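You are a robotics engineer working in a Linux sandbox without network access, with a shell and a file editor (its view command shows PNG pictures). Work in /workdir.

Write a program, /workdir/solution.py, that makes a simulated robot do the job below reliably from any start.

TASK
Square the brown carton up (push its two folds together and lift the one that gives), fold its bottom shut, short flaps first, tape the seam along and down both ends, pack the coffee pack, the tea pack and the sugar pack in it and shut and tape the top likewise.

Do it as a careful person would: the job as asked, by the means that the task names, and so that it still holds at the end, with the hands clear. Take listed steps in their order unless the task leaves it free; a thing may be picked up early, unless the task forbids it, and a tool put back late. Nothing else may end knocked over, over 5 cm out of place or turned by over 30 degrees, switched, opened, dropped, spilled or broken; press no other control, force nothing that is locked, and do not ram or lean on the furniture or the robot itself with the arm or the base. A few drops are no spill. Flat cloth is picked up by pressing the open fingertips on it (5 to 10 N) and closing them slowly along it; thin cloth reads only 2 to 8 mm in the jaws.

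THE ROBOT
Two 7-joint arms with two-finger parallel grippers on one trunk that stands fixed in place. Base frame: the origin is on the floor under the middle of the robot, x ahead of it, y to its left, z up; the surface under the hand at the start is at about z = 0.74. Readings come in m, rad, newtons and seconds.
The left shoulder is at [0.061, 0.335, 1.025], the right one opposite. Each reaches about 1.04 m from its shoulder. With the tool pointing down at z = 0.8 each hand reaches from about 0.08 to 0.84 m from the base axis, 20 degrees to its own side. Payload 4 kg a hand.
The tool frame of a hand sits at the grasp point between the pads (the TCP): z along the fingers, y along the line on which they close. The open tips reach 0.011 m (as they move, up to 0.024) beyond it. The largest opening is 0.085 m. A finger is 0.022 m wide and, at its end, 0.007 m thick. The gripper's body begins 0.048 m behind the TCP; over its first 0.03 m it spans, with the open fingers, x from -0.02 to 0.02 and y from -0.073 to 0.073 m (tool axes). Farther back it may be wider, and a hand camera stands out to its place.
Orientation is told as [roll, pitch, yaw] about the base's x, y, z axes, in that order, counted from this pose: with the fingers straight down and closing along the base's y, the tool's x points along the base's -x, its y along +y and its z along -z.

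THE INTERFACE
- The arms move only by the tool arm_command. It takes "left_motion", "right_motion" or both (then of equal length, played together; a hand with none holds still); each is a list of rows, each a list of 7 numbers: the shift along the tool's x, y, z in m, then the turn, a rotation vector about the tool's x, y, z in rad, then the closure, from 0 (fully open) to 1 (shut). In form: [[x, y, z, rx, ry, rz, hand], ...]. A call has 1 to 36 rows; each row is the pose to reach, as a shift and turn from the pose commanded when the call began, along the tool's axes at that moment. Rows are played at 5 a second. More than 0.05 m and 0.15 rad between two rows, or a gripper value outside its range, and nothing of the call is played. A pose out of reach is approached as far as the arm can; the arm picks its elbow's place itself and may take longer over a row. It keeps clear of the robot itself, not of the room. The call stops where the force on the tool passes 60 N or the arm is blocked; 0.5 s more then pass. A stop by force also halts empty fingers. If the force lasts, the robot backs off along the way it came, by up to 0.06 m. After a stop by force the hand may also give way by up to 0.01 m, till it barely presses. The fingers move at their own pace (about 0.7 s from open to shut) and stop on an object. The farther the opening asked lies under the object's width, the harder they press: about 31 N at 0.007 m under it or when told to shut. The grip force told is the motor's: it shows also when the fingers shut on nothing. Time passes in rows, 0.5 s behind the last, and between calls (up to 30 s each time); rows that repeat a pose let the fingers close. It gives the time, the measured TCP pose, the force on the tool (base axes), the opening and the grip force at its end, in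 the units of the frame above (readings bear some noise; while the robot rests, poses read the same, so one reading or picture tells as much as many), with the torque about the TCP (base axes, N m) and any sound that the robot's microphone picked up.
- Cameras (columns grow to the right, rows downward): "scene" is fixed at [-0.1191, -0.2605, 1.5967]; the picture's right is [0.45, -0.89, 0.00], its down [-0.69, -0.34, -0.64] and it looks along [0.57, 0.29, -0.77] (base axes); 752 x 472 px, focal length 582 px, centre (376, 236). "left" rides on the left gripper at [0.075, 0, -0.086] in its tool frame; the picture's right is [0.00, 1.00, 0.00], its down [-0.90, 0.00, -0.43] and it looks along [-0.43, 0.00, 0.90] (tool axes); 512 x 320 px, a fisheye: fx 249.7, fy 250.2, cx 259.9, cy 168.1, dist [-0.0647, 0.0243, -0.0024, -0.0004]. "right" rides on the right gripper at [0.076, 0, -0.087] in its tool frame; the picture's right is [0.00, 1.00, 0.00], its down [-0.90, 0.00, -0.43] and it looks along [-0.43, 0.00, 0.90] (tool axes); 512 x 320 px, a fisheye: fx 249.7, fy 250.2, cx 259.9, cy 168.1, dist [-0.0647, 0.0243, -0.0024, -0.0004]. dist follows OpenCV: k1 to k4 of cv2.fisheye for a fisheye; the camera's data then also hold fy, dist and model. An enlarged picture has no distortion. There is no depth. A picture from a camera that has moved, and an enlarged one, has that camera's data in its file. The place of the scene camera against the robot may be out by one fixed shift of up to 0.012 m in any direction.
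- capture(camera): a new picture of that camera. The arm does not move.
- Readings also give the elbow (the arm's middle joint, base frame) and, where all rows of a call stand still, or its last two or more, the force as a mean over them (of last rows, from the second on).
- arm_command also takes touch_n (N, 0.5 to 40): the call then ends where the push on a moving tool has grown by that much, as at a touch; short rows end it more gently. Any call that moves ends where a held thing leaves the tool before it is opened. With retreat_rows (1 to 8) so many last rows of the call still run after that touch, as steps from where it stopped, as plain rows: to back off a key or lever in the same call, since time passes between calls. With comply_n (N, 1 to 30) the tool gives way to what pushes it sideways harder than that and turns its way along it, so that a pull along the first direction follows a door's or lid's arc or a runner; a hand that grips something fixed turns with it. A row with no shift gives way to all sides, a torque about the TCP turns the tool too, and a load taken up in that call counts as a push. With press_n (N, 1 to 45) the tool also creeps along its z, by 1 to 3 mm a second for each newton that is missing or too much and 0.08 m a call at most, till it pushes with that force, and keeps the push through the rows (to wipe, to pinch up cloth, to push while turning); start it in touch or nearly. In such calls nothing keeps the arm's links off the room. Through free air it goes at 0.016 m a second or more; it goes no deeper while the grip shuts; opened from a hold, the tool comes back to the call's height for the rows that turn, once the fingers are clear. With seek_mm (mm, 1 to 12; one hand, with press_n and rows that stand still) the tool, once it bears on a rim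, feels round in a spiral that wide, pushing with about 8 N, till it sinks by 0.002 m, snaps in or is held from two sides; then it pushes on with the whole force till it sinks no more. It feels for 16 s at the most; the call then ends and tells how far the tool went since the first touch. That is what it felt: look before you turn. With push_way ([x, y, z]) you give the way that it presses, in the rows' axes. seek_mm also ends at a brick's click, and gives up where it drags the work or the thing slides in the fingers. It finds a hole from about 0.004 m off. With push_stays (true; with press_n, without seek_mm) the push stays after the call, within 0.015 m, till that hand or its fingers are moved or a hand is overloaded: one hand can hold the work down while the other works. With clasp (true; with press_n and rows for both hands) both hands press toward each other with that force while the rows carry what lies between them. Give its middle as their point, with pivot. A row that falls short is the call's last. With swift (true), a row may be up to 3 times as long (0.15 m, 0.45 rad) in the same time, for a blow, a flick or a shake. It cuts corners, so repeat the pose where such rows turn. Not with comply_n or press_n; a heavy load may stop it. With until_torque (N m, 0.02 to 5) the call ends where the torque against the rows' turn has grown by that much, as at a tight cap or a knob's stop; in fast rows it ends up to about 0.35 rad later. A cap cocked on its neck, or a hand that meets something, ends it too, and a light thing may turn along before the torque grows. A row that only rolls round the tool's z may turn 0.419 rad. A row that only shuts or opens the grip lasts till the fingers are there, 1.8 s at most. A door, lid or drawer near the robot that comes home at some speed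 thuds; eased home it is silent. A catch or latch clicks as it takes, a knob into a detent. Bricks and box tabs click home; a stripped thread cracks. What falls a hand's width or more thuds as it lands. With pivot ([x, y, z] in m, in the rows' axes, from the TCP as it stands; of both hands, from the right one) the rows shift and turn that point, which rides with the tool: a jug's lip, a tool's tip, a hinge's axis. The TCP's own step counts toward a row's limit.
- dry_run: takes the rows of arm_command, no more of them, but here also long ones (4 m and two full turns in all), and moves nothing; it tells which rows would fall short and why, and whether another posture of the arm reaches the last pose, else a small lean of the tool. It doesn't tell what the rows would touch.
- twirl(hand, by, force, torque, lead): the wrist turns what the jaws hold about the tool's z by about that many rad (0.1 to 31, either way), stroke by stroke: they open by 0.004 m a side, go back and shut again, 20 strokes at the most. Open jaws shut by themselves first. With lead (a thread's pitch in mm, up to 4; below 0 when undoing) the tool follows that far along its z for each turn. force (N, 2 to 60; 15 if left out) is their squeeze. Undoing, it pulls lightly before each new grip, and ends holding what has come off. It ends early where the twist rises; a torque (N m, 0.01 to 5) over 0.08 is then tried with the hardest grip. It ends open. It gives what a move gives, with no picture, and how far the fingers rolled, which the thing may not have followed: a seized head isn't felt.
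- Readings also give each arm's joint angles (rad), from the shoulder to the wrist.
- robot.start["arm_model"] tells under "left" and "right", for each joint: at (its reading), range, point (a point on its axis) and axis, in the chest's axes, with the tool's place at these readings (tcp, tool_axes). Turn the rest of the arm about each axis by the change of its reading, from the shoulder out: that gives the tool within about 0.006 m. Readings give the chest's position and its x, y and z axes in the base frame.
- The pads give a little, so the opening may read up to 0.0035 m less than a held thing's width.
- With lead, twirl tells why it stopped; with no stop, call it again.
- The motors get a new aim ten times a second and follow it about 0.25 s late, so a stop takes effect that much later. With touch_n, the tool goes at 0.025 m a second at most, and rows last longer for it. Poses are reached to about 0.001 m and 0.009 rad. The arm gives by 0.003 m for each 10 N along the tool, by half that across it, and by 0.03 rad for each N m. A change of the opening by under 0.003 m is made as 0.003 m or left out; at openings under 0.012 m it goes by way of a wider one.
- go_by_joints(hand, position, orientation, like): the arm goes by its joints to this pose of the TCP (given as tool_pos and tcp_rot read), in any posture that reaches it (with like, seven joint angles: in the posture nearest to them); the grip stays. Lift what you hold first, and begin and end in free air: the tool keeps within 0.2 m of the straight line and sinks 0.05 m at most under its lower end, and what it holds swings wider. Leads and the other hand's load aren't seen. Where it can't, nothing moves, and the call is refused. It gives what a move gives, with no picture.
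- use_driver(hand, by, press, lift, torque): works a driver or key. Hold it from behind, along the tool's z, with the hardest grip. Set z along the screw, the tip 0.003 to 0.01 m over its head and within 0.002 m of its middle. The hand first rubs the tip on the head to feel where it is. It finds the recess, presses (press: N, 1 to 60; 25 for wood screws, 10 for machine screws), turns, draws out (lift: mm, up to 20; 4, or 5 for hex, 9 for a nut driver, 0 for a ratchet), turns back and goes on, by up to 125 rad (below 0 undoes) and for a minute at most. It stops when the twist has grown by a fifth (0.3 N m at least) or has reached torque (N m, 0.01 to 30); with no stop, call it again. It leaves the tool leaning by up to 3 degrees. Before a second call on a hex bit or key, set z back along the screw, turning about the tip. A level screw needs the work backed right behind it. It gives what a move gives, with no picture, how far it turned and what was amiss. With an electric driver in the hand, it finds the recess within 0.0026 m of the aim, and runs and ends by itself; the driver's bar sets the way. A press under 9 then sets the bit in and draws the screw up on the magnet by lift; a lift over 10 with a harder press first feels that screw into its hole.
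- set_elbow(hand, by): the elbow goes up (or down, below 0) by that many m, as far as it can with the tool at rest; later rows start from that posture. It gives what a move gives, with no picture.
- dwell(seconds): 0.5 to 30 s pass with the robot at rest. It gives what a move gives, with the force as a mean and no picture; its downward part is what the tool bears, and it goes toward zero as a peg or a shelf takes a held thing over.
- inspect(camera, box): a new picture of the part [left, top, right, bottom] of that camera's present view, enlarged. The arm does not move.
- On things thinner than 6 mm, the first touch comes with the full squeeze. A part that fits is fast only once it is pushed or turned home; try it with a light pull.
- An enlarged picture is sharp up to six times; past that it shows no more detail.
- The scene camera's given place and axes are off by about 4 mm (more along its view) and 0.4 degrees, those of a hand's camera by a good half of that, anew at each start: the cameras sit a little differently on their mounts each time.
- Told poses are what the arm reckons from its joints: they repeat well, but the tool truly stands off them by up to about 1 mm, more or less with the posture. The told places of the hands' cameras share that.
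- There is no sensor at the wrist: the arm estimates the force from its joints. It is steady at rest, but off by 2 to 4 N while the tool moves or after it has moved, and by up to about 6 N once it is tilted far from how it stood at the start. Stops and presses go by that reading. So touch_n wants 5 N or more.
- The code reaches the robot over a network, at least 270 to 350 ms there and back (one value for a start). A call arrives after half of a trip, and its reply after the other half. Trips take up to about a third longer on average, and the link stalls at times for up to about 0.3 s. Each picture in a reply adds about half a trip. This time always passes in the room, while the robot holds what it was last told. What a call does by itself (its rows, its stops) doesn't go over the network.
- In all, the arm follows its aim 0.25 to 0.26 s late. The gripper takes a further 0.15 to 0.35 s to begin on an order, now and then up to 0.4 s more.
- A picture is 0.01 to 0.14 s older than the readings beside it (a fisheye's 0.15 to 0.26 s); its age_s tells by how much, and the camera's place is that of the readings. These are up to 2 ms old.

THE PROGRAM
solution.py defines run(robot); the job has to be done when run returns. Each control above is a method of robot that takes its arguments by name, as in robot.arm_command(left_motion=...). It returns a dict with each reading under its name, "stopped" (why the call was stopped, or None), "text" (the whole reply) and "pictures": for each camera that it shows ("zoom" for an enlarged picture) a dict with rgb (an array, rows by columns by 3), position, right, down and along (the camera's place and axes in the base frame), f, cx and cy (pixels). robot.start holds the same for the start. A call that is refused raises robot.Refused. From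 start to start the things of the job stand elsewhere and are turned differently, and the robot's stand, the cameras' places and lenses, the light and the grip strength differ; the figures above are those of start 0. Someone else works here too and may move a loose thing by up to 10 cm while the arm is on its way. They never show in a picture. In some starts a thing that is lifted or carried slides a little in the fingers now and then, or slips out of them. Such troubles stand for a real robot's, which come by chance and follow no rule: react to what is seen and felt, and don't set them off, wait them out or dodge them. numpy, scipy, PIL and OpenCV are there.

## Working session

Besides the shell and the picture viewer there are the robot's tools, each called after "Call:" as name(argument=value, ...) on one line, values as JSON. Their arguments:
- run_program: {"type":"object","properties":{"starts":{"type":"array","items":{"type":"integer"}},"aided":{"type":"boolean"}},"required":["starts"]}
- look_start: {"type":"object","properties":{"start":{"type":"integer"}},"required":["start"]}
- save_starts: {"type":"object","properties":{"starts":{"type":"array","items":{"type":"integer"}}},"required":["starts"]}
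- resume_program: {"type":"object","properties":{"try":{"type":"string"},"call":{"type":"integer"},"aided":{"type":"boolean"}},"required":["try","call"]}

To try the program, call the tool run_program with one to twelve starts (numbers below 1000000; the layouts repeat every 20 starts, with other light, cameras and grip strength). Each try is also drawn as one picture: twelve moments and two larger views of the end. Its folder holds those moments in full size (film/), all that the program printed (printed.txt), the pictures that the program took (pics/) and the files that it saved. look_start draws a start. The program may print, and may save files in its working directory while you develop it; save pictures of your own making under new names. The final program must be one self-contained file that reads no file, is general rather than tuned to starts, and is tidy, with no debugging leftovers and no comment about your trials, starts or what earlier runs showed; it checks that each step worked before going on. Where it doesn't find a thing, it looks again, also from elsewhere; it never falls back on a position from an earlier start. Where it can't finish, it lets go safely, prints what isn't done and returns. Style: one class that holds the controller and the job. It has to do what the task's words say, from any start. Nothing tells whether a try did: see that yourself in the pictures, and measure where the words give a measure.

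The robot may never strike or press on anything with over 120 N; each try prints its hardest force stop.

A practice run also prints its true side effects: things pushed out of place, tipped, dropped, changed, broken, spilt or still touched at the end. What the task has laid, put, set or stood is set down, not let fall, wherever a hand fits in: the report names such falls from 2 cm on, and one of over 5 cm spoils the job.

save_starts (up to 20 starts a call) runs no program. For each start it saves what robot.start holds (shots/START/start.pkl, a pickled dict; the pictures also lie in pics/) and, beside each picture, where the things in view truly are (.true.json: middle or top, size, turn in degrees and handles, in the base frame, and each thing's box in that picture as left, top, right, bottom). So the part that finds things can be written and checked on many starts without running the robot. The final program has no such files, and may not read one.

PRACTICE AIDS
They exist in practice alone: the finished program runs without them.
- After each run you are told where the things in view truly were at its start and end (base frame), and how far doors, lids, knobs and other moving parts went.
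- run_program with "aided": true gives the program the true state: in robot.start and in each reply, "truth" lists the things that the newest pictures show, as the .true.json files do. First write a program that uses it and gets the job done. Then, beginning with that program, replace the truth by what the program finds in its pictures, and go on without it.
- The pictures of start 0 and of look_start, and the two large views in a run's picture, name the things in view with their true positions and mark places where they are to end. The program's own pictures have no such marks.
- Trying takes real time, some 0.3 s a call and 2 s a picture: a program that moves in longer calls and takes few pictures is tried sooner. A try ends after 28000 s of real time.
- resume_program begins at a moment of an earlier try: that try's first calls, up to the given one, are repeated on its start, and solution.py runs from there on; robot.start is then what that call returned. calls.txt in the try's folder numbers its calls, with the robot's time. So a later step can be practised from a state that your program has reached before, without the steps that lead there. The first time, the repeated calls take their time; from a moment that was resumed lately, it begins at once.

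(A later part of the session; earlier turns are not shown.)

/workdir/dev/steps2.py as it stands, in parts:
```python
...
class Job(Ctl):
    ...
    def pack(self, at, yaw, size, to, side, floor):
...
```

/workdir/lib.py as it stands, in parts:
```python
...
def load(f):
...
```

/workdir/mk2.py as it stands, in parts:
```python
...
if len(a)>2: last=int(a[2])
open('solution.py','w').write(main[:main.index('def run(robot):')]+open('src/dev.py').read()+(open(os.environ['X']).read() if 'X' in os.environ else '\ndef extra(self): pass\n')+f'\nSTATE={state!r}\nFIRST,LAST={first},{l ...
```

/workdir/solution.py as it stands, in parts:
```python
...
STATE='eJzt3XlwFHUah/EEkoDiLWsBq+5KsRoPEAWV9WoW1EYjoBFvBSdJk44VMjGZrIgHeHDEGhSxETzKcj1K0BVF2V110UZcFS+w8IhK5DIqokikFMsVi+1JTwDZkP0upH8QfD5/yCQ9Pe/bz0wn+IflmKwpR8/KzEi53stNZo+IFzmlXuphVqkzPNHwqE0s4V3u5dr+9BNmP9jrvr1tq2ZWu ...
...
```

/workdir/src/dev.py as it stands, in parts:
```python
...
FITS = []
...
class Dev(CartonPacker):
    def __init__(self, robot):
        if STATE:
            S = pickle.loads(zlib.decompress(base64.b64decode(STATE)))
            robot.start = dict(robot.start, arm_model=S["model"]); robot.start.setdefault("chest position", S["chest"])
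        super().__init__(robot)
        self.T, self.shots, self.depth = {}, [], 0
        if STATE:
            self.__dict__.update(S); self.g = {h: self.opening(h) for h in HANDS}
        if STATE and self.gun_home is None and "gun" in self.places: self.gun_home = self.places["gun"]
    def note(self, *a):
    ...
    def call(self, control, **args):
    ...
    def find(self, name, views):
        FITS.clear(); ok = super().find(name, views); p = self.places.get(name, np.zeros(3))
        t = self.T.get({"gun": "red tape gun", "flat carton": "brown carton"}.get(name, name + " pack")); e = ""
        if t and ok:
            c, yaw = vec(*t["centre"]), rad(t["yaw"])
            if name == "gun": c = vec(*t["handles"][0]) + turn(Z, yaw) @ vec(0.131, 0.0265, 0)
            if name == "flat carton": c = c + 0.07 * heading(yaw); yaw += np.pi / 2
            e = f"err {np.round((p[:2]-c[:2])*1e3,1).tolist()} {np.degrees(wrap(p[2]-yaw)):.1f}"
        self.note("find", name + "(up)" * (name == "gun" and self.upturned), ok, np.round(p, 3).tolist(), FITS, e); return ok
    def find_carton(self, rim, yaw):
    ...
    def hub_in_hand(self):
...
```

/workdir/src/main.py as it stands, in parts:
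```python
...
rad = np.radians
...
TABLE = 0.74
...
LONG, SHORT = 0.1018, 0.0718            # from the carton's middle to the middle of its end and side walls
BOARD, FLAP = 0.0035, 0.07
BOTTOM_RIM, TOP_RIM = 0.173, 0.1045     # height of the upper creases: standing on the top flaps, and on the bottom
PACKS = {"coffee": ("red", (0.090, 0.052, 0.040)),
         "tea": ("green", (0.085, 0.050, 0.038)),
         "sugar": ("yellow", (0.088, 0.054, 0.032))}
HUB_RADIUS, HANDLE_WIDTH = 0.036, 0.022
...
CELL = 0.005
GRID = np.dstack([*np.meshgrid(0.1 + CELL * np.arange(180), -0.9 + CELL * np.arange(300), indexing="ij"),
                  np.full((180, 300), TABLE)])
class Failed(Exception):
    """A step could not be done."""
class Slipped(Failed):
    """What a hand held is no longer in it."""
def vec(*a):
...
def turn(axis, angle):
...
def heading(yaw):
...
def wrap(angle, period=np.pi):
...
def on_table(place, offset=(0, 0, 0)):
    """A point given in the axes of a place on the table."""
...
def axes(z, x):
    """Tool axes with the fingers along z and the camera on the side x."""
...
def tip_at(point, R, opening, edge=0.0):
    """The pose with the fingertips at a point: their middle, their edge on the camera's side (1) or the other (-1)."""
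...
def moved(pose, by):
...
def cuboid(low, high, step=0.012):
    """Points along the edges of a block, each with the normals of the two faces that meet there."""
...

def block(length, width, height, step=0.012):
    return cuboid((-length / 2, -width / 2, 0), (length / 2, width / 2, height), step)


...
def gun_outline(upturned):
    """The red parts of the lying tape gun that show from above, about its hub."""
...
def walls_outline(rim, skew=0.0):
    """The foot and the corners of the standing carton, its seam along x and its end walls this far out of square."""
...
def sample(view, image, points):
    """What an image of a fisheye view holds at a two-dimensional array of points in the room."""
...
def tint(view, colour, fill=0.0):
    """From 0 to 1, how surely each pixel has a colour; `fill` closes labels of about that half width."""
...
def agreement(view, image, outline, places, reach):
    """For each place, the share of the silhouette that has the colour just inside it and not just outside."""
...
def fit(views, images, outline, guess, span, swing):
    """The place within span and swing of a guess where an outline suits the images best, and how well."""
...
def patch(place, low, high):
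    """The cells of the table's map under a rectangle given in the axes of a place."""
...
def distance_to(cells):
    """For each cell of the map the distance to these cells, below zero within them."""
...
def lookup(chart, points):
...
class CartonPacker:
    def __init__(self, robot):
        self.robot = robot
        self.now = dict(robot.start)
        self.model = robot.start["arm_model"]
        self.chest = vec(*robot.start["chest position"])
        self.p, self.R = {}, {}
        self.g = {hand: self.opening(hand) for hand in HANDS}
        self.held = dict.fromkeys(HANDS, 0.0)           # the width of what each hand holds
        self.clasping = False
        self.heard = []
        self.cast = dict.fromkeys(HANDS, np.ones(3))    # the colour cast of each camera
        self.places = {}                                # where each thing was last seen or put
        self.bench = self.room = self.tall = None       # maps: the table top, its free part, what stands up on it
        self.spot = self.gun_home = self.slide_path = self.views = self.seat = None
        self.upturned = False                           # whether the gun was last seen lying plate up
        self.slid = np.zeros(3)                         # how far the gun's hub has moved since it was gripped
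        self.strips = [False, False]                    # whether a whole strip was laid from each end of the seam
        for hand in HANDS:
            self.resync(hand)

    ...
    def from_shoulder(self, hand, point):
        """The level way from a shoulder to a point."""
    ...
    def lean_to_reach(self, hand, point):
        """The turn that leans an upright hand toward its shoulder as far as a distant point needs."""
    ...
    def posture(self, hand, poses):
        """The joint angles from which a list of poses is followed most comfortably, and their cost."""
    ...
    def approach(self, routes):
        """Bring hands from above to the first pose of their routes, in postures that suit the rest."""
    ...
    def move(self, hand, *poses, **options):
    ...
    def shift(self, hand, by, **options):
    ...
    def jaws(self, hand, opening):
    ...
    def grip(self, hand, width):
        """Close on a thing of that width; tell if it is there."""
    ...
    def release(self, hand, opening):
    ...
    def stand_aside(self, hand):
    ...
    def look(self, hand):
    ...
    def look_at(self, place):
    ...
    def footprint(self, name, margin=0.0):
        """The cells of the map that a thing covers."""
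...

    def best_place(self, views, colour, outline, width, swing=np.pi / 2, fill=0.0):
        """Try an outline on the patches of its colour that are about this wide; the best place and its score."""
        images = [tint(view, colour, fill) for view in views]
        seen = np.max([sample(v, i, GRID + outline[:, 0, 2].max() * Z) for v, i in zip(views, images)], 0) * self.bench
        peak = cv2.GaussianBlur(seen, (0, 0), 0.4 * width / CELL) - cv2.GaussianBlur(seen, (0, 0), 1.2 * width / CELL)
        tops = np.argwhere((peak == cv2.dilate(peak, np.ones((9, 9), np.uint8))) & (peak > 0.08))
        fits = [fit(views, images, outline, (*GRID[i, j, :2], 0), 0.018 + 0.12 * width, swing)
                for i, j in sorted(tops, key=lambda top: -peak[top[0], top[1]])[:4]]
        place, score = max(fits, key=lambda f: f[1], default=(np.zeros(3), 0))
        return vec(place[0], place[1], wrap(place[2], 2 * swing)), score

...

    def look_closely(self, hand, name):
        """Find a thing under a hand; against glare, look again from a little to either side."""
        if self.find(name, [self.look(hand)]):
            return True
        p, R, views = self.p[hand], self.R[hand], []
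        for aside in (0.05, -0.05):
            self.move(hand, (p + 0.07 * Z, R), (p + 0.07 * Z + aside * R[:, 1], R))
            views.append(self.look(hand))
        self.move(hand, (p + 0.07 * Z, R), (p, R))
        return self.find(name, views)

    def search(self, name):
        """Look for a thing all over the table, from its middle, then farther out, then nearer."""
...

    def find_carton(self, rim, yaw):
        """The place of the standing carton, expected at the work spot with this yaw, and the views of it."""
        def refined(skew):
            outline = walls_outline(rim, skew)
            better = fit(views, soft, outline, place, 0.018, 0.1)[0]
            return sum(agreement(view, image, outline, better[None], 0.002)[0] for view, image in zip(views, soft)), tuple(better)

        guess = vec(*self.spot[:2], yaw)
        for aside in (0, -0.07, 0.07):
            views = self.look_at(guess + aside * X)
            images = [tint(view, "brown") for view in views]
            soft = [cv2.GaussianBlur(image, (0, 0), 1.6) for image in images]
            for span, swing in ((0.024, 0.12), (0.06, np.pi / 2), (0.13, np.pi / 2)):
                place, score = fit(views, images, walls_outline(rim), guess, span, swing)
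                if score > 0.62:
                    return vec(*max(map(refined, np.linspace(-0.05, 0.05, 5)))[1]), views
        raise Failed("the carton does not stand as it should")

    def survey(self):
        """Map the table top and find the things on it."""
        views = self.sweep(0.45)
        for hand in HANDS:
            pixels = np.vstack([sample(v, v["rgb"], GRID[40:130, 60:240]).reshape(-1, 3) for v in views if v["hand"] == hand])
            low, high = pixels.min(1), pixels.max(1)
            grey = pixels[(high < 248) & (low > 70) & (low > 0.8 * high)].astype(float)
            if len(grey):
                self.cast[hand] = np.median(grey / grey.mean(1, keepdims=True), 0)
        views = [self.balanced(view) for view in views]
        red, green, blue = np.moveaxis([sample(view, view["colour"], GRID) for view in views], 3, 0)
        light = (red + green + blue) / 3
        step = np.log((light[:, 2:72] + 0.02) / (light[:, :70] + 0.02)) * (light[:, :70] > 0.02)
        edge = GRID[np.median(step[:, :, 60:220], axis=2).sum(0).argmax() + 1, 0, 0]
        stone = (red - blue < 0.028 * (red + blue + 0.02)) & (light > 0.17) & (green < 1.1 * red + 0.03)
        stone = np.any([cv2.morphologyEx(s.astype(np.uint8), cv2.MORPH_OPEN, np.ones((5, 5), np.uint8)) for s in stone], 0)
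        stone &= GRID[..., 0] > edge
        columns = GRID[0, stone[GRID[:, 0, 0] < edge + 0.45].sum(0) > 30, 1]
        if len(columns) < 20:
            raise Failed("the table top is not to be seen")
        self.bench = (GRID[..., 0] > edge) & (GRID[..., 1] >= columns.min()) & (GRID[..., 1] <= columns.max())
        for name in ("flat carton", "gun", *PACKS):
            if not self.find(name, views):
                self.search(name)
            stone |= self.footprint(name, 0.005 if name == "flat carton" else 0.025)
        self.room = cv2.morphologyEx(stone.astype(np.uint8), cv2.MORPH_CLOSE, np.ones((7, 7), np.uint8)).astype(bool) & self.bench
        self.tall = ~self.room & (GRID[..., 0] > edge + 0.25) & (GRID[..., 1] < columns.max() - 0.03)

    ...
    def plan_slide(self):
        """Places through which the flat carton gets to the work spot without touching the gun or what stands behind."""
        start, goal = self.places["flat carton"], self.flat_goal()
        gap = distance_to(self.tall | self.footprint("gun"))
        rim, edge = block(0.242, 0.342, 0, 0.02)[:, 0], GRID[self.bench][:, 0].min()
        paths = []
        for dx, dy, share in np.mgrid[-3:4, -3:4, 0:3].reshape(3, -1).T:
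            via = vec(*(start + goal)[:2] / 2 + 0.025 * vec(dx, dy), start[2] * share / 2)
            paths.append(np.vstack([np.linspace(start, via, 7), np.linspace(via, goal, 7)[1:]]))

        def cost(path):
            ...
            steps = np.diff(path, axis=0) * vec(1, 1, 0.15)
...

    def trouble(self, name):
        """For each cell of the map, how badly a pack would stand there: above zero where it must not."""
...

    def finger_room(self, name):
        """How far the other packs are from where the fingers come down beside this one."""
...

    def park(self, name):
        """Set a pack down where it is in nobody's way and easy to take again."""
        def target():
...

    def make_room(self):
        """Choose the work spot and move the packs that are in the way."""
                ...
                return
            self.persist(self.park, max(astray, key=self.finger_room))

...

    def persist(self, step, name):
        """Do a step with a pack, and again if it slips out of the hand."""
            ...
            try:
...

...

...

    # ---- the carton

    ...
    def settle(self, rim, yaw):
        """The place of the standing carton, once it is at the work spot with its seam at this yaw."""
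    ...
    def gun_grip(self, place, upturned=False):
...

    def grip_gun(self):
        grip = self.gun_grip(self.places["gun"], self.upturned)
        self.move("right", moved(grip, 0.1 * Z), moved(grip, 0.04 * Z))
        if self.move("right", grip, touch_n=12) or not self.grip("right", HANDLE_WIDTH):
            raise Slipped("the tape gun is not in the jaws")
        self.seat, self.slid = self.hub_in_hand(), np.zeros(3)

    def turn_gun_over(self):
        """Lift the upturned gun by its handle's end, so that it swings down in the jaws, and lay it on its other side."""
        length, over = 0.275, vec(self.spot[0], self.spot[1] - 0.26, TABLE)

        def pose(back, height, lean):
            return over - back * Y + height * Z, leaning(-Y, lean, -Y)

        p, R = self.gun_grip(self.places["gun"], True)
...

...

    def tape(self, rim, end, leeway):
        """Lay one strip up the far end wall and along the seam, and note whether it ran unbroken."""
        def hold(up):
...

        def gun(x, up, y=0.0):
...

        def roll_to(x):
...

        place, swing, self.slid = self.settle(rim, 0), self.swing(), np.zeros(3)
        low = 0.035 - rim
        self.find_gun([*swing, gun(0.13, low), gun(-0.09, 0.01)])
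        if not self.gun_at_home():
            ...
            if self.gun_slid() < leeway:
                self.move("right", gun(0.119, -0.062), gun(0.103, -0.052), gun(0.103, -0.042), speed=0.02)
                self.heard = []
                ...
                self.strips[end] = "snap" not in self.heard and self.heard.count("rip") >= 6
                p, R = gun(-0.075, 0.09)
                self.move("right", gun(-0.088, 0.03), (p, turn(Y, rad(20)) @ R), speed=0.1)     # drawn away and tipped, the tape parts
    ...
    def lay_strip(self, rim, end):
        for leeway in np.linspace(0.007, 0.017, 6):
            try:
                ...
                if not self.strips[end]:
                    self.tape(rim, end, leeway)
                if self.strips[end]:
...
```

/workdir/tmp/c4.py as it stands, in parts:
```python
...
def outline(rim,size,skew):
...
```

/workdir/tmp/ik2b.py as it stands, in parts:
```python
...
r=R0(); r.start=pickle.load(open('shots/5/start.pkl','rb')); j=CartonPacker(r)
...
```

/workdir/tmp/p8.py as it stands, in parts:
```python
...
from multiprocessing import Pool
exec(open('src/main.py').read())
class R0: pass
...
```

```bash
cd /workdir && python3 - <<'EOF'
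s=open('src/main.py').read()
def rep(a,b,n=1):
    global s
    assert s.count(a)==n,(s.count(a),a); s=s.replace(a,b)
def between(a,b,new):
    global s
    i=s.index(a); j=s.index(b,i); s=s[:i]+new+s[j:]

rep('''def block(length, width, height, step=0.012):
    return cuboid((-length / 2, -width / 2, 0), (length / 2, width / 2, height), step)
''','''def block(length, width, height, floor=0.0, step=0.012):
    return cuboid((-length / 2, -width / 2, floor), (length / 2, width / 2, floor + height), step)
''')
rep('block(0.242, 0.342, 0, 0.02)','block(0.242, 0.342, 0, step=0.02)')
rep('''        self.bench = self.room''','''        self.stances = {}                               # each pack's length, width and height as it stands, and its floor
        self.fallen = set()                             # the packs that may not be lying flat on the table
        self.bench = self.room''')

between('    def best_place(','    def look_closely(','''    def best_place(self, views, colour, outline, width, area, swing=np.pi / 2, fill=0.0):
        """Try an outline on the patches of its colour that are about this wide; the best place and its score."""
        images = [tint(view, colour, fill) for view in views]
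        seen = np.max([sample(v, i, GRID + outline[:, 0, 2].max() * Z) for v, i in zip(views, images)], 0) * area
        peak = cv2.GaussianBlur(seen, (0, 0), 0.4 * width / CELL) - cv2.GaussianBlur(seen, (0, 0), 1.2 * width / CELL)
        tops = np.argwhere((peak == cv2.dilate(peak, np.ones((9, 9), np.uint8))) & (peak > 0.08))
        fits = [fit(views, images, outline, (*GRID[i, j, :2], 0), 0.018 + 0.12 * width, swing)
                for i, j in sorted(tops, key=lambda top: -peak[top[0], top[1]])[:4]]
        place, score = max(fits, key=lambda f: f[1], default=(np.zeros(3), 0))
        return vec(place[0], place[1], wrap(place[2], 2 * swing)), score

    def best_stance(self, name, views):
        """The best place, score and stance of a pack; one that fell may be on its side, its end or another pack."""
        colour, (length, width, height) = PACKS[name]
        stances = [(length, width, height, 0), (length, height, width, 0), (height, width, length, 0), (length, width, height, 0.04)]
        area = self.bench & ~self.footprint("gun", 0.03)
        return max(((*self.best_place(views, colour, block(*stance), 0.05, area, fill=0.025), stance)
                    for stance in stances[:4 if name in self.fallen else 1]), key=lambda f: f[1])

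    def find(self, name, views):
        """Note where the flat carton, the gun or a pack shows in these views; tell if it does."""
        if name == "gun":
            for self.upturned in (False, True):
                place, score = self.best_place(views, "red", gun_outline(self.upturned), 0.07, self.bench, np.pi)
                found = score > 0.7
                if found:
                    break
        elif name in PACKS:
            place, score, self.stances[name] = self.best_stance(name, views)
            found = score > (0.55 if len(views) == 1 else 0.42)
        else:
            place, score = self.best_place(views, "brown", block(0.241, 0.339, 0.006, step=0.02), 0.24, self.bench)
            found = score > 0.5
        if found:
            self.places[name] = place
        return found

''')

between('    def find_carton(','    def survey(','''    def find_carton(self, rim, yaw):
        """The place of the standing carton, expected at the work spot with this yaw, and the views of it."""
        def rated(place, skew, masks, reach):
            return sum(agreement(view, mask, walls_outline(rim, skew), place[None], reach)[0] for view, mask in zip(views, masks))

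        def refined(skew):
            better = fit(views, soft, walls_outline(rim, skew), place, 0.018, 0.1)[0]
            return rated(better, skew, soft, 0.002), tuple(better)

        guess = vec(*self.spot[:2], yaw)
        for aside in (0, -0.07, 0.07):
            views = self.look_at(guess + aside * X)
            images = [tint(view, "brown") for view in views]
            soft = [cv2.GaussianBlur(image, (0, 0), 1.6) for image in images]
            place = fit(views, images, walls_outline(rim), guess, 0.024, 0.12)[0]
            if rated(place, 0, images, 0.004) < 1.15:
                guesses = guess + np.mgrid[-1:2, -1:2, 0:2].reshape(3, -1).T * vec(0.08, 0.08, np.pi / 2 - 2 * yaw)
                place = max([place, *(fit(views, images, walls_outline(rim), g, 0.045, np.pi / 4)[0] for g in guesses)],
                            key=lambda p: rated(p, 0, images, 0.004))
            if rated(place, 0, images, 0.004) > 0.9:
                return vec(*max(map(refined, np.linspace(-0.05, 0.05, 5)))[1]), views
        raise Failed("the carton does not stand as it should")

''')

between('    def park(self, name):','    def make_room(','''    def parking(self, name):
        """The errand that takes a pack where it is in nobody's way and easy to take again."""
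        inside = cv2.erode(distance_to(~self.room), np.ones((9, 1), np.uint8))
        cost = (30 * np.maximum(0, self.trouble(name) + 0.01) + 10 * np.maximum(0, 0.035 - inside)
                + 10 * np.maximum(0, 0.09 - distance_to(self.tall))
                + 0.1 * np.linalg.norm(GRID - on_table(self.places[name]), axis=2))
        inward = self.places["carton"] - self.places[name] if self.in_carton(name) else np.zeros(3)
        offset = np.clip(inward[:2] @ heading(self.places[name][2])[:2], -0.014, 0.014)
        return vec(*GRID.reshape(-1, 3)[cost.argmin(), :2], 0), 0.0, [(offset, 0), (offset, np.pi), (-offset, np.pi), (-offset, 0)]

''')
rep('''            self.persist(self.park, max(astray, key=self.finger_room))''','''            self.carry(max(astray, key=self.finger_room), self.parking)''')
open('src/main.py','w').write(s)
EOF
```

```text
(no output)
```

```bash
cd /workdir && cat > tmp/ed.py <<'EOF'
s=open('src/main.py').read()
def rep(a,b,n=1):
    global s
    assert s.count(a)==n,(s.count(a),a); s=s.replace(a,b)
def between(a,b,new):
    global s
    i=s.index(a); j=s.index(b,i); s=s[:i]+new+s[j:]
def save(): open('src/main.py','w').write(s)
EOF
python3 - <<'EOF'
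exec(open('tmp/ed.py').read())
between("        inward = self.places","    def make_room(",'''        offsets = (-0.012, 0.012) if self.in_carton(name) else (0,)
        return vec(*GRID.reshape(-1, 3)[cost.argmin(), :2], 0), 0.0, [(end, offset) for end in (0, np.pi) for offset in offsets]

''')
between("    def persist(self","    # ---- the carton",'''    def carton_cells(self):
        """The cells of the map that the open carton covers, once it stands ready for the packs."""
        if "carton" not in self.places:
            return np.zeros_like(self.bench)
        return patch(self.places["carton"], (-LONG, -SHORT), (LONG, SHORT))

    def in_carton(self, name):
        return bool(lookup(self.carton_cells(), self.places[name]))

    def flat(self, name):
        return self.stances[name][:3] == PACKS[name][1]

    def headroom(self):
        """For each cell of the map, the distance to the carton's walls or to what stands behind."""
        return np.minimum(distance_to(self.tall), abs(distance_to(self.carton_cells())))

    def pack_route(self, name, target, landing, choices):
        """Poses of the left hand: over a pack, gripping it, on the way, and setting it down at the height `landing`.

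        Each choice tells how far the camera's side ends turned from the target, and how far toward that side the grip is.
        A pack that stands on its side or end is set down so tilted that it comes to lie flat.
        """
        place, (length, width, height, floor) = self.places[name], self.stances[name]
        lean, room = self.lean_to_reach("left", on_table(place)), self.headroom()
        air = 0.2 if lookup(distance_to(self.carton_cells()), np.linspace(place, target)).min() < 0.08 else 0.07
        up, tilt = max(height - 0.005, 0.035), 0 if self.flat(name) else rad(43)
        landing += up * np.cos(tilt) + min(length, width) / 2 * np.sin(tilt)
        routes = []
        for facing in (place[2], place[2] + np.pi):
            first = lean @ axes(-Z, heading(facing))
            pitch = turn(Y, np.arcsin(first[2, 0]))
            for end, offset in choices:
                a = on_table(place, (floor + 2 * BOARD * self.in_carton(name) + up) * Z) + offset * heading(facing)
                b = on_table(target, landing * Z) + offset * heading(target[2] + end)
                cramped = np.maximum(0, vec(0.065, 0.04, 0.04) - lookup(room, a + np.outer((0, 0.04, 0.08), heading(facing)))).sum()
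                for swing in (target[2] + end - facing) % (2 * np.pi) - vec(0, 2 * np.pi):
                    way = [(vec(*(a + s * (b - a))[:2], a[2] + air), axes(-Z, heading(facing + s * swing)) @ pitch)
                           for s in (0.25, 0.5, 0.75, 1)]
                    last = axes(-Z, heading(facing + swing)) @ turn(X if length > width else Y, tilt) @ pitch
                    route = [(a - 0.13 * first[:, 2], first), (a, first), (a + air * Z, first), *way, (b, last)]
                    if abs(swing) < 1.5 * np.pi:
                        routes.append((self.posture("left", route)[1] + 50 * cramped + 0.05 * abs(swing), route))
        return min(routes, key=lambda r: r[0])[1]

    def strayed(self, name):
        """Look at a pack from close above; how far it is from where it was expected, or None if that is much."""
        expected, stance = self.places[name], self.stances[name]
        if not self.look_closely("left", name):
            return self.search(name)
        off = vec(*(self.places[name] - expected)[:2], wrap(self.places[name][2] - expected[2]))
        return off if (abs(off) < (0.012, 0.012, 0.15)).all() and self.stances[name] == stance else None

    def take(self, name, route):
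        """Grip a pack at the beginning of a route; tell if it is held."""
        width = self.stances[name][1]
        self.approach({"left": [route[0] + (width + 0.02,), *route[1:]]})
        off = self.strayed(name)
        if off is None:
            return False
        route[:3] = [(p + vec(*off[:2], 0), turn(Z, off[2]) @ R) for p, R in route[:3]]
        if not self.move("left", *route[:2], touch_n=12) and self.grip("left", width):
            return True
        self.release("left", width + 0.02)
        self.move("left", route[0], speed=0.1)
        if self.strayed(name) is not None:
            self.nudge(name)
        return False

    def nudge(self, name):
        """Press on a pack that the jaws cannot get at, and slide it toward more room."""
        room = np.minimum(self.headroom(), 0.03 + self.gap_to_others(name))
        top = on_table(self.places[name], sum(self.stances[name][2:]) * Z)
        way = max(map(heading, np.arange(16) * np.pi / 8), key=lambda w: lookup(room, top + np.outer((0.02, 0.04), w)).sum())
        pressing = tip_at(top + 0.013 * way, self.lean_to_reach("left", top) @ axes(-Z, way), 0.0)
        self.approach({"left": [moved(pressing, 0.14 * Z), pressing]})
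        if self.move("left", moved(pressing, -0.02 * Z), touch_n=6):
            self.shift("left", 0.03 * way, speed=0.03)
        self.shift("left", 0.15 * Z, speed=0.1)
        self.fallen.add(name)

    def put(self, name, route):
        """Carry the held pack along a route and let go once it touches down at its end."""
        p, R = route[-1]
        self.move("left", *route[2:-1], speed=0.15)
        self.move("left", moved(route[-1], 0.04 * Z), speed=0.08)
        self.move("left", moved(route[-1], -0.025 * Z), touch_n=6)
        self.release("left", self.stances[name][1] + 0.01)
        if self.flat(name):
            self.fallen.discard(name)
        else:
            self.shift("left", -0.06 * R[:, 2], speed=0.05)
        self.move("left", (vec(*self.p["left"][:2], route[-2][0][2]), R), speed=0.1)
        self.places[name], self.stances[name] = vec(p[0], p[1], wrap(np.arctan2(R[1, 0], R[0, 0]))), (*PACKS[name][1], 0)

    def look_for_fallen(self, name):
        """Find a pack that got away, in the carton or on the table."""
        self.fallen.add(name)
        self.shift("left", max(0, TABLE + 0.24 - self.p["left"][2]) * Z, speed=0.1)
        if "carton" in self.places:
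            self.approach({"left": [(on_table(self.places["carton"], vec(-0.04, 0, 0.25)), axes(-Z, Y), 0.085)]})
            if self.find(name, [self.look("left")]) and self.in_carton(name):
                return
        self.search(name)

    def carry(self, name, errand):
        """Take a pack on an errand; if it lies awkwardly, lay it flat on a free spot first."""
        for _ in range(16):
            reach = np.linalg.norm(self.from_shoulder("left", on_table(self.places[name])))
            doing = errand if self.flat(name) and reach < 0.69 and not self.in_carton(name) else self.parking
            route = self.pack_route(name, *doing(name))
            try:
                if self.take(name, route):
                    self.put(name, route)
                    if doing == errand and name not in self.fallen:
                        return
            except Slipped:
                print(f"The {name} slipped out of the hand; looking for it.")
                self.look_for_fallen(name)
        raise Failed(f"the {name} could not be carried")

    def berth(self, name):
        """The errand that lays a pack in the open carton: two end to end on its floor, the third across their joint."""
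        along, floor, camera, offset = {"coffee": (0.047, 0, np.pi, 0.011), "tea": (-0.049, 0, 0, 0.013),
                                        "sugar": (-0.006, 0.04, 0, -0.012)}[name]
        carton = self.places["carton"]
        return vec(*on_table(carton, along * X)[:2], carton[2]), 2 * BOARD + floor, [(camera, offset)]

    def stow(self, name):
        """Carry a pack into the carton; tell if it shows there and the carton is still where it was."""
        self.stand_aside("right")
        self.carry(name, self.berth)
        view, (target, floor, _), before = self.look("left"), self.berth(name), self.places["carton"]
        seen = fit([view], [tint(view, PACKS[name][0], 0.025)], block(*PACKS[name][1], floor), target, 0.018, 0.2)[1] > 0.3
        self.places["carton"] = self.settle(TOP_RIM, np.pi / 2)
        if seen and not self.shifted:
            return True
        self.look_for_fallen(name)
        return False

    def fill(self):
        self.places["carton"] = self.settle(TOP_RIM, np.pi / 2)
        for name in PACKS:
            if not any(self.stow(name) for _ in range(3)):
                raise Failed(f"the {name} is not to be seen in the carton")

''')
between("    def finger_room(self","    def parking(",'''    def gap_to_others(self, name):
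        return distance_to(np.any([self.footprint(other) for other in PACKS if other != name], 0))

    def finger_room(self, name):
        """How far the other packs are from where the fingers come down beside this one."""
        return lookup(self.gap_to_others(name), on_table(self.places[name], [(0, -0.04, 0), (0, 0.04, 0)])).min()

''')
save()
EOF
```

```text
(no output)
```

```bash
cd /workdir && python3 - <<'EOF'
import pickle
S=pickle.load(open('runs/047_start112/shots.pkl','rb'))
for s in S:
    if 430<s['time']<570:
        T={t['name']:t for t in s['truth']}
        print(round(s['time']),s['who'][0],[(k[:12],T[k]['centre'],T[k]['yaw']) for k in ('brown carton','red tape gun') if k in T])
EOF
python3 jumps.py 047 2>&1 | tail -20; ls runs/047_start112/film; python3 sv.py 047_start112 500-530 3 0.9
```

```text
433 look_from [('brown carton', [0.45, -0.083, 0.861], -1.0), ('red tape gun', [0.507, -0.392, 0.769], 25.0)]
433 look_from [('brown carton', [0.45, -0.083, 0.861], -1.0), ('red tape gun', [0.507, -0.392, 0.769], 25.0)]
443 look_closely [('brown carton', [0.45, -0.083, 0.861], -1.0), ('red tape gun', [0.507, -0.392, 0.769], 25.0)]
456 hub_in_hand [('brown carton', [0.45, -0.084, 0.861], -1.0), ('red tape gun', [0.507, -0.389, 0.769], 25.0)]
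465 hub_in_hand [('brown carton', [0.45, -0.084, 0.861], -1.0), ('red tape gun', [0.467, -0.245, 0.918], -126.0)]
470 hub_in_hand [('brown carton', [0.45, -0.084, 0.861], -1.0), ('red tape gun', [0.629, -0.014, 0.996], -162.0)]
510 look_from [('red tape gun', [0.393, -0.185, 0.769], -81.0)]
510 look_from [('brown carton', [0.418, 0.013, 0.861], -16.0), ('red tape gun', [0.393, -0.185, 0.769], -81.0)]
518 look_from [('brown carton', [0.418, 0.013, 0.861], -16.0)]
518 look_from [('brown carton', [0.418, 0.013, 0.861], -16.0)]
526 look_closely [('brown carton', [0.418, 0.013, 0.861], -16.0), ('red tape gun', [0.393, -0.185, 0.769], -81.0)]
532 hub_in_hand [('brown carton', [0.418, 0.013, 0.861], -16.0), ('red tape gun', [0.394, -0.185, 0.769], -81.0)]
539 hub_in_hand [('red tape gun', [0.504, -0.394, 0.788], 24.0)]
549 look_closely [('red tape gun', [0.504, -0.394, 0.769], 24.0)]
563 look_from [('red tape gun', [0.504, -0.394, 0.769], 24.0)]
563 look_from [('brown carton', [0.418, 0.013, 0.861], -16.0)]
047_start106 tea 58>89 3cm
047_start110 
047_start112 sugar 54>77 6cm; coffee 77>107 19cm
047_start113 coffee 86>113 9cm
047_start114 
047_start116 sugar 50>78 5cm; tea 78>107 12cm
047_start117 sugar 52>78 3cm
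047_start118 
00_0s.png
01_42s.png
02_73s.png
03_107s.png
04_136s.png
05_174s.png
06_221s.png
07_282s.png
08_369s.png
09_491s.png
10_610s.png
11_737s.png
5
```

View /workdir/tmp/a.png

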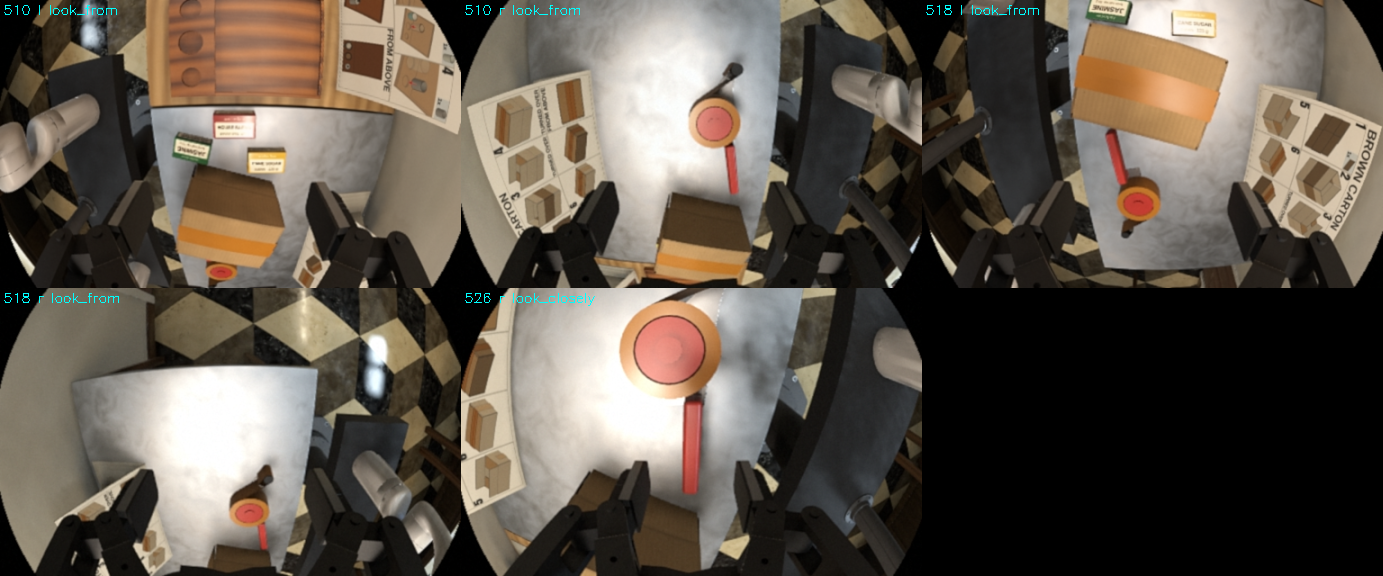

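```bash
cd /workdir && python3 - <<'EOF'
exec(open('tmp/ed.py').read())
rep("vec(0.08, 0.08, np.pi / 2 - 2 * yaw)","vec(0.08, 0.08, np.pi / 2)")
rep('''                return vec(*max(map(refined, np.linspace(-0.05, 0.05, 5)))[1]), views''','''                x, y, turned = max(map(refined, np.linspace(-0.05, 0.05, 5)))[1]
                return vec(x, y, yaw + wrap(turned - yaw)), views''')
between("    def put(self","    def look_for_fallen",'''    def put(self, name, route):
        """Carry the held pack along a route and let go as it touches down; where something is in the way, bring it back."""
        self.move("left", *route[2:-1], speed=0.15)
        if self.move("left", moved(route[-1], 0.03 * Z), touch_n=12):
            self.move("left", *route[-2:1:-1], moved(route[1], 0.03 * Z), speed=0.1)
            route = route[2:0:-1]
            self.fallen.add(name)
        elif self.flat(name):
            self.fallen.discard(name)
        p, R = route[-1]
        self.move("left", moved(route[-1], -0.025 * Z), touch_n=6)
        self.release("left", self.stances[name][1] + 0.01)
        if not self.flat(name):
            self.shift("left", -0.06 * R[:, 2], speed=0.05)
        self.move("left", (vec(*self.p["left"][:2], route[-2][0][2]), R), speed=0.1)
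        self.places[name], self.stances[name] = vec(p[0], p[1], wrap(np.arctan2(R[1, 0], R[0, 0]))), (*PACKS[name][1], 0)

''')
between("    def stow(self","    # ---- the carton",'''    def stow(self, name):
        """Carry a pack into the carton; tell if it shows there."""
        self.places["carton"] = self.settle(TOP_RIM, np.pi / 2)
        self.stand_aside("right")
        self.carry(name, self.berth)
        view = self.look("left")
        self.places["carton"] = self.find_carton(TOP_RIM, np.pi / 2)[0]
        target, floor, _ = self.berth(name)
        if fit([view], [tint(view, PACKS[name][0], 0.025)], block(*PACKS[name][1], floor), target, 0.018, 0.2)[1] > 0.3:
            return True
        self.look_for_fallen(name)
        return False

    def fill(self):
        for name in PACKS:
            if not any(self.stow(name) for _ in range(3)):
                raise Failed(f"the {name} is not to be seen in the carton")

''')
rep('''        self.settle(TOP_RIM, np.pi / 2)

    # ---- the tape gun''','''        self.settle(TOP_RIM, np.pi / 2)

    # ---- the tape gun''')
between("    def grip_gun(self","    def turn_gun_over",'''    def grip_gun(self):
        """Close on the handle, as near to the roll as the fingers get down beside it."""
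        p, R = self.gun_grip(self.places["gun"], self.upturned)
        self.move("right", (p + 0.1 * Z, R))
        for back in (0, 0.003, 0.006):
            grip = (p - back * R[:, 0], R)
            self.move("right", moved(grip, 0.055 * Z))
            if not self.move("right", grip, touch_n=12):
                break
        if self.p["right"][2] > p[2] + 0.004 or not self.grip("right", HANDLE_WIDTH):
            raise Slipped("the tape gun is not in the jaws")
        self.seat, self.slid = self.hub_in_hand() - back * X, np.zeros(3)

''')
rep('''    def tape(self, rim, end, leeway):
        """Lay one strip up the far end wall and along the seam, and note whether it ran unbroken."""''','''    def tape(self, rim, end, misses):
        """Lay one strip up the far end wall and along the seam, and note whether it ran unbroken.

        With each miss so far, the roller is pressed harder on the wall and the gun may have slid more in the jaws.
        """''')
rep('''        low = 0.035 - rim
''','''        low, leeway = 0.035 - rim, 0.007 + 0.002 * misses
''')
between('''                self.move("right", gun(0.119''','''                p, R = gun(-0.075''','''                wall = np.interp(self.now["right_grip_force"], [20, 28], [0.097, 0.102]) - 0.001 * misses   # weak jaws give way
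                self.move("right", gun(0.119, -0.062), gun(wall, -0.052), gun(wall, -0.042), speed=0.02)
                self.heard = []
                self.move("right", gun(wall, 0.005), gun(wall, 0.016), gun(0.092, 0.012), speed=0.02)
                on_wall = "rip" in self.heard
                roll_to(0.03)
                self.move("left", hold(0.03), moved(hold(0.12), 0.22 * Y))
                roll_to(-0.088)
                self.strips[end] = on_wall and "snap" not in self.heard and self.heard.count("rip") >= 6
''')
rep('''        for leeway in np.linspace(0.007, 0.017, 6):''','''        for misses in range(7):''')
rep("self.tape(rim, end, leeway)","self.tape(rim, end, misses)")
save()
s=open('src/dev.py').read()
s=s.replace('''    def stow(self, name):
        try: super().stow(name)
        finally: self.note("stowed", name, FITS[-1:], self.T.get(name + " pack", {}).get("centre"))''','''    def stow(self, name):
        r = super().stow(name); self.note("stowed", name, r, FITS[-1:], self.T.get(name + " pack", {}).get("centre")); return r
    def nudge(self, name):
        self.note("NUDGE", name); super().nudge(name)''')
s=s.replace('''self.note("find", name + "(up)" * (name == "gun" and self.upturned), ok, np.round(p, 3).tolist(), FITS, e)''','''self.note("find", name + "(up)" * (name == "gun" and self.upturned), ok, np.round(p, 3).tolist(), sorted(FITS)[::-1][:4], e, *([self.stances[name], t and t["centre"][2]] if name in self.fallen else []))''')
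s=s.replace('''        if STATE and self.gun_home''','''        for n in PACKS: self.stances.setdefault(n, (*PACKS[n][1], 0))
        if STATE and self.gun_home''')
open('src/dev.py','w').write(s)
EOF
cat > tmp/x_tumble.py <<'EOF'

def place_tilted(self, name, at, kind, yaw=0.0):
    """test setup: stand a pack on its end (kind 1) or, from there, on its side (kind 2)"""
    l, w, h = PACKS[name][1]; pl = self.places[name]
    R0 = axes(-Z, heading(pl[2]))
    best = min(((self.posture("left", [(on_table(pl, 0.03 * Z), turn(Z, f) @ R0 @ turn(Y, rad(45))), (at + 0.06 * Z, axes(-Z, heading(yaw + e)) @ turn(Y, rad(-45)))])[1], f, e) for f in (0, np.pi) for e in (0, np.pi)))
    _, f, e = best
    Ra, Rb = turn(Z, f) @ R0 @ turn(Y, rad(45)), axes(-Z, heading(yaw + e)) @ turn(Y, rad(-45))
    a = on_table(pl, (0.028 if kind == 1 else 0.045) * Z); width = w if kind == 1 else h
    self.approach({"left": [(a + 0.13 * Z, Ra, 0.08), (a, Ra), (at + 0.06 * Z, Rb)]})
    self.move("left", (a, Ra), speed=0.08); self.note("grip", self.grip("left", width))
    self.move("left", (a + 0.08 * Z, Ra), (at + 0.12 * Z, Rb), speed=0.15)
    self.move("left", (at + 0.07 * Z, Rb)); self.move("left", (at + 0.01 * Z, Rb), touch_n=6)
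    self.release("left", 0.08); self.shift("left", -0.1 * Rb[:, 2], speed=0.08)

def extra(self):
    self.places["carton"] = self.settle(TOP_RIM, np.pi / 2)
    self.stand_aside("right")
    for name in ("coffee", "tea", "sugar"):
        try:
            self.search(name)
            at = on_table(self.places[name])
            place_tilted(self, name, at, 1)
            if name != "coffee":
                self.places[name] = vec(*at[:2], np.pi / 2); self.fallen.add(name); self.search(name)
                self.places[name] = self.places[name] + vec(0, 0, np.pi / 2)
                place_tilted(self, name, at, 2, np.pi / 2)
        except Slipped: self.note("slipped in setup")
        self.look_for_fallen(name)
        if not any(self.stow(name) for _ in range(3)): raise Failed("x")
EOF
X=tmp/x_tumble.py python3 mk2.py 047_start118 6 6; python3 lg.py 047 118 'find (tea|coffee|sugar)|spot' | head
```

```text
resume runs/047_start118 ['257', '789.1', 's', 'arm_command'] 789.1
## 047_start118 1420
   28 find coffee True [0.278,0.097,0.853] [0.9,0.39,0.4,0.2] err [1.0,-1.3] -1.1
   28 find tea True [0.393,0.072,-0.771] [0.97,0.14,0.16,0.04] err [1.2,-1.5] -0.2
   28 find sugar True [0.58,0.067,-0.034] [0.99,0.38,0.24,0.26] err [4.0,-2.0] 0.1
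   28 spot [ 0.395 -0.16   0.74 ] edge 0.21 left 0.215
   812 find coffee True [0.279,0.102,0.856] [0.99,0.15,0.26] err [1.8,4.0] -0.9
   839 find tea True [0.39,0.075,-0.781] [1.0] err [-2.5,1.5] -0.7
   872 find sugar True [0.573,0.067,-0.026] [0.99,0.13,0.19,0.18] err [-3.3,-1.5] 0.5
```

```bash
cd /workdir && python3 lg.py 047 116 'find (tea|coffee|sugar)|spot' | tail -3; python3 lg.py 047 110 'find (tea|coffee|sugar)|spot' | tail -4;  python3 lg.py 047 110 'spot'; X=tmp/x_tumble.py python3 mk2.py 047_start110 6 6
```

```text
   880 find coffee True [0.336,0.183,0.726] [0.91,0.3,0.12,0.12] err [-3.5,-0.5] -0.4
   908 find tea True [0.455,0.193,-0.005] [0.96,0.56,0.06] err [1.5,-1.5] -0.3
   941 find sugar True [0.556,0.134,0.01] [1.0,0.32,0.18,0.15] err [1.5,-2.0] 0.6
   37 spot [ 0.445 -0.147  0.74 ] edge 0.31 left 0.27
   807 find coffee True [0.396,0.167,-1.488] [1.0] err [1.0,0.2] -0.3
   841 find tea True [0.556,0.084,-1.315] [1.0] err [-0.5,0.7] -0.3
   868 find sugar True [0.683,0.169,-0.857] [1.0,0.28,0.22,0.19] err [0.5,-1.0] -0.1
## 047_start110 1418
   37 spot [ 0.445 -0.147  0.74 ] edge 0.31 left 0.27
resume runs/047_start110 ['257', '786.6', 's', 'arm_command'] 786.6
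```

Call:
resume_program(try="047_start110", call=257, aided=true)

```text
start 110: the program ran to its end; ended at 1374 s after 249 calls; force stops 0; side effects: none; picture: runs/049_start110/film.png
truly, at the start (base frame, m): brown carton middle [0.411, -0.113, 0.742], turned -87.0 degrees; coffee pack middle [0.395, 0.167, 0.76], turned 95.0 degrees; brown carton inside top [0.366, -0.115, 0.813], turned -87.0 degrees; tea pack middle [0.556, 0.083, 0.759], turned 105.0 degrees; sugar pack middle [0.683, 0.17, 0.756], turned 131.0 degrees; brown carton back top flap middle [0.504, -0.248, 0.751], turned to 0.0 degrees (shut 90.0, open 0.0); serving board middle [0.53, 0.415, 0.748], turned -90.0 degrees; brown carton back wall middle [0.418, -0.252, 0.751], turned to 178.0 degrees (shut 90.0, open 0.0); brown carton front top flap middle [0.497, -0.108, 0.742], turned to 0.0 degrees (shut 90.0, open 0.0); brown carton left top flap middle [0.491, -0.078, 0.748], turned to 0.0 degrees (shut 90.0, open 0.0); brown carton left wall middle [0.409, -0.083, 0.748], turned to 2.0 degrees (shut 90.0, open 0.0); brown carton back bottom flap middle [0.332, -0.257, 0.751], turned to 0.0 degrees (shut 90.0, open 0.0); carton leaflet middle [0.783, -0.196, 0.873], turned -81.0 degrees; brown carton front bottom flap middle [0.324, -0.117, 0.742], turned to 0.0 degrees (shut 90.0, open 0.0); brown carton left bottom flap middle [0.327, -0.087, 0.748], turned to 0.0 degrees (shut 90.0, open 0.0); red tape gun middle [0.619, -0.525, 0.769], turned 6.0 degrees
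truly, at the end (base frame, m): brown carton middle [0.513, -0.151, 0.793], turned -92.0 degrees; coffee pack middle [0.442, -0.102, 0.768], turned 88.0 degrees; tea pack middle [0.438, -0.194, 0.766], turned -92.0 degrees; sugar pack middle [0.438, -0.157, 0.802], turned -93.0 degrees; brown carton right top flap middle [0.437, -0.252, 0.875], turned to 0.0 degrees (shut 90.0, open 0.0); brown carton left top flap middle [0.445, -0.049, 0.875], turned to 1.3 degrees (shut 90.0, open 0.0); brown carton front top flap middle [0.512, -0.151, 0.879], turned to 1.2 degrees (shut 90.0, open 0.0); brown carton back top flap middle [0.369, -0.149, 0.879], turned to -0.4 degrees (shut 90.0, open 0.0); brown carton right wall middle [0.437, -0.252, 0.793], turned to 88.2 degrees (shut 90.0, open 0.0); brown carton left wall middle [0.445, -0.049, 0.793], turned to 88.2 degrees (shut 90.0, open 0.0); brown carton back wall middle [0.369, -0.149, 0.792], turned to 91.8 degrees (shut 90.0, open 0.0); brown carton right bottom flap middle [0.438, -0.216, 0.746], turned to 89.8 degrees (shut 90.0, open 0.0); brown carton left bottom flap middle [0.445, -0.084, 0.746], turned to 89.8 degrees (shut 90.0, open 0.0); brown carton front bottom flap middle [0.477, -0.15, 0.742], turned to 90.2 degrees (shut 90.0, open 0.0); brown carton back bottom flap middle [0.405, -0.151, 0.742], turned to 89.9 degrees (shut 90.0, open 0.0); red tape gun middle [0.62, -0.525, 0.769], turned 7.0 degrees
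truly, parts that move: brown carton back top flap turns from 90 (shut) to 0 (open) degrees: 0 at the start, -0.5 to 1.8 on the way, -0.4 at the end; brown carton back wall turns from 90 (shut) to 0 (open) degrees: 178 at the start, 45 to 178 on the way, 91.8 at the end; brown carton front top flap turns from 90 (shut) to 0 (open) degrees: 0 at the start, -0.9 to 1.8 on the way, 1.2 at the end; brown carton left top flap turns from 90 (shut) to 0 (open) degrees: 0 at the start, 0 to 1.3 on the way, 1.3 at the end; brown carton left wall turns from 90 (shut) to 0 (open) degrees: 2 at the start, 2 to 135 on the way, 88.2 at the end; brown carton back bottom flap turns from 90 (shut) to 0 (open) degrees: 0 at the start, 0 to 90.3 on the way, 89.9 at the end; brown carton front bottom flap turns from 90 (shut) to 0 (open) degrees: 0 at the start, 0 to 90.3 on the way, 90.2 at the end; brown carton left bottom flap turns from 90 (shut) to 0 (open) degrees: 0 at the start, 0 to 148.6 on the way, 89.8 at the end
all done
```

```bash
cd /workdir && python3 lg.py 049 110 780 1400 'find|stowed|NUDGE|The|grip |STOP|thud|reach|put.*touch|slipped' | cut -c1-150
```

```text
807 find coffee True [0.392,0.169,-1.491] [0.99,0.24,0.23,0.23] err [-2.5,2.0] -0.4
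817 grip True
832 look_for_fallen l[0.4633,0.1684,0.9764] F[0.3,-0.9,0.5] w0.0803 ! left hand out of reach,approached as far as the arm can: row 7 (row 7: joint 6 a
833 rise l[0.416,0.1821,1.0394] F[0.2,0.1,0.8] w0.0803 ! left hand out of reach,approached as far as the arm can: row 3 (row 3: joint 6 at its end (1 
841 find coffee True [0.506,-0.601,-1.239] [0.58,0.43,0.26,0.24] err [121.6,-770.3] 19.0 (0.09,0.052,0.04,0) 0.785
862 find coffee True [0.381,0.171,0.015] [0.89,0.54,0.51,0.42] err [-3.0,2.5] -89.1 (0.04,0.052,0.09,0) 0.785
891 find coffee True [0.384,0.169,0.0] [1.0,0.47,0.46,0.31] err [0.5,-0.5] -90.0 (0.04,0.052,0.09,0) 0.785
907 put l[0.3796,0.1695,0.8158] F[-0.2,-1.2,1.7] w0.0511 ! touch
915 rise l[0.3791,0.1823,1.0806] F[0.1,-0.5,1.9] w0.0622 ! left hand out of reach,approached as far as the arm can: row 6 (row 6: joint 6 at its end (
926 find coffee True [0.385,0.17,-0.002] [1.0,0.69,0.53,0.4] err [1.8,0.4] -0.1 (0.09,0.052,0.04,0) 0.76
950 put l[0.4418,-0.1103,0.7827] F[-1.6,1.1,2.2] w0.0511 ! touch
968 stowed coffee True [0.95] [0.442,-0.098,0.767]
983 find tea True [0.553,0.084,-1.328] [0.94,0.13] err [-3.5,1.5] -1.1
1003 grip True
1040 find tea True [0.56,0.086,-0.048] [0.62,0.46,0.41,0.27] err [-1.8,1.0] 71.3 (0.038,0.05,0.085,0) 0.782
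1051 grip False
1073 find tea False [0.56,0.086,1.523] []  (0.085,0.05,0.038,0) 0.765
1091 find tea True [0.549,0.083,1.557] [0.63,0.63,0.54,0.54] err [-3.5,1.0] -0.8 (0.085,0.038,0.05,0) 0.765
1115 find tea True [0.553,0.084,1.552] [0.92,0.64,0.56,0.41] err [1.0,2.2] -1.1 (0.085,0.038,0.05,0) 0.765
1133 put l[0.5504,0.0848,0.7857] F[-1.1,0.5,4.1] w0.0374 ! touch
1146 find tea True [0.552,0.078,0.007] [1.0,0.73,0.54,0.43] err [-0.7,0.2] 0.4 (0.085,0.05,0.038,0) 0.759
1170 put l[0.4393,-0.1829,0.7827] F[-1.2,0.8,2.1] w0.0488 ! touch
1182 stowed tea True [0.98] [0.438,-0.194,0.766]
1196 find sugar True [0.683,0.172,-0.838] [0.71,0.23,0.19,0.13] err [0.0,2.0] 1.0
1214 grip True
1255 find sugar True [0.694,0.173,0.011] [0.7,0.49,0.44,0.4] err [-0.5,0.8] -70.4 (0.032,0.054,0.088,0) 0.784
1275 grip False
1301 find sugar False [0.694,0.173,1.581] [0.29,0.24,0.22,0.2]  (0.088,0.032,0.054,0) 0.756
1320 find sugar True [0.586,0.146,0.228] [0.89,0.83,0.49,0.46] err [-1.5,1.5] -1.0 (0.088,0.054,0.032,0) 0.756
1338 find sugar True [0.589,0.145,0.245] [1.0,0.67,0.6,0.41] err [0.7,-0.3] 0.1 (0.088,0.054,0.032,0) 0.756
1360 put l[0.4378,-0.168,0.8223] F[-1.5,-0.2,1.7] w0.054 ! touch
1373 stowed sugar True [0.93] [0.438,-0.157,0.802]
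```

```bash
cd /workdir && python3 - <<'EOF'
exec(open('tmp/ed.py').read())
rep('''    def best_stance(self, name, views):''','''    def best_stance(self, name, views, area):''')
rep('''        area = self.bench & ~self.footprint("gun", 0.03)
''','''        area = area & ~self.footprint("gun", 0.03) & (np.linalg.norm(self.from_shoulder("left", GRID), axis=2) < 0.9)
''')
rep('''    def find(self, name, views):
        """Note where the flat carton, the gun or a pack shows in these views; tell if it does."""
''','''    def find(self, name, views, within=True):
        """Note where the flat carton, the gun or a pack shows in these views, within some cells of the map; tell if it does."""
        area = self.bench & within
''')
rep("gun_outline(self.upturned), 0.07, self.bench, np.pi)","gun_outline(self.upturned), 0.07, area, np.pi)")
rep("self.best_stance(name, views)\n","self.best_stance(name, views, area)\n")
rep("step=0.02), 0.24, self.bench)","step=0.02), 0.24, area)")
rep('''            if self.find(name, [self.look("left")]) and self.in_carton(name):''','''            if self.find(name, [self.look("left")], self.carton_cells()):''')
save()
s=open('src/dev.py').read()
s=s.replace("def find(self, name, views):","def find(self, name, views, *a):").replace("super().find(name, views)","super().find(name, views, *a)")
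open('src/dev.py','w').write(s)
EOF
cat > tmp/x_drop.py <<'EOF'

DROPS = {"coffee": [(0.0, 0.0, 0.12, 0, 0), (0.02, 0.012, 0.2, 35, 0)], "tea": [(0.02, 0.0, 0.17, 55, 0), (0.06, 0.02, 0.2, 10, 40)], "sugar": [(0.0, 0.0, 0.14, 20, 0), (0.02, 0.025, 0.17, 10, 20)]}
_put = Dev.put
def put(self, name, route):
    if lookup(self.carton_cells(), route[-1][0]) and DROPS[name]:
        along, across, up, pitch, yaw = DROPS[name].pop(0)
        p, R = route[-1]
        self.move("left", *route[2:-1], speed=0.15)
        self.move("left", (p + vec(across, along, up), turn(Z, rad(yaw)) @ R @ turn(Y, rad(pitch))), speed=0.08)
        self.release("left", self.stances[name][1] + 0.008); self.call("dwell", seconds=1)
        self.move("left", (p + vec(across, along, up), R), speed=0.08)
        self.note("DROPPED", name, along, across, up, pitch, yaw)
        raise Slipped("test")
    _put(self, name, route)
Dev.put = put
def extra(self): pass
EOF
X=tmp/x_drop.py python3 mk2.py 047_start110 6 7
```

```text
resume runs/047_start110 ['257', '786.6', 's', 'arm_command'] 786.6
```

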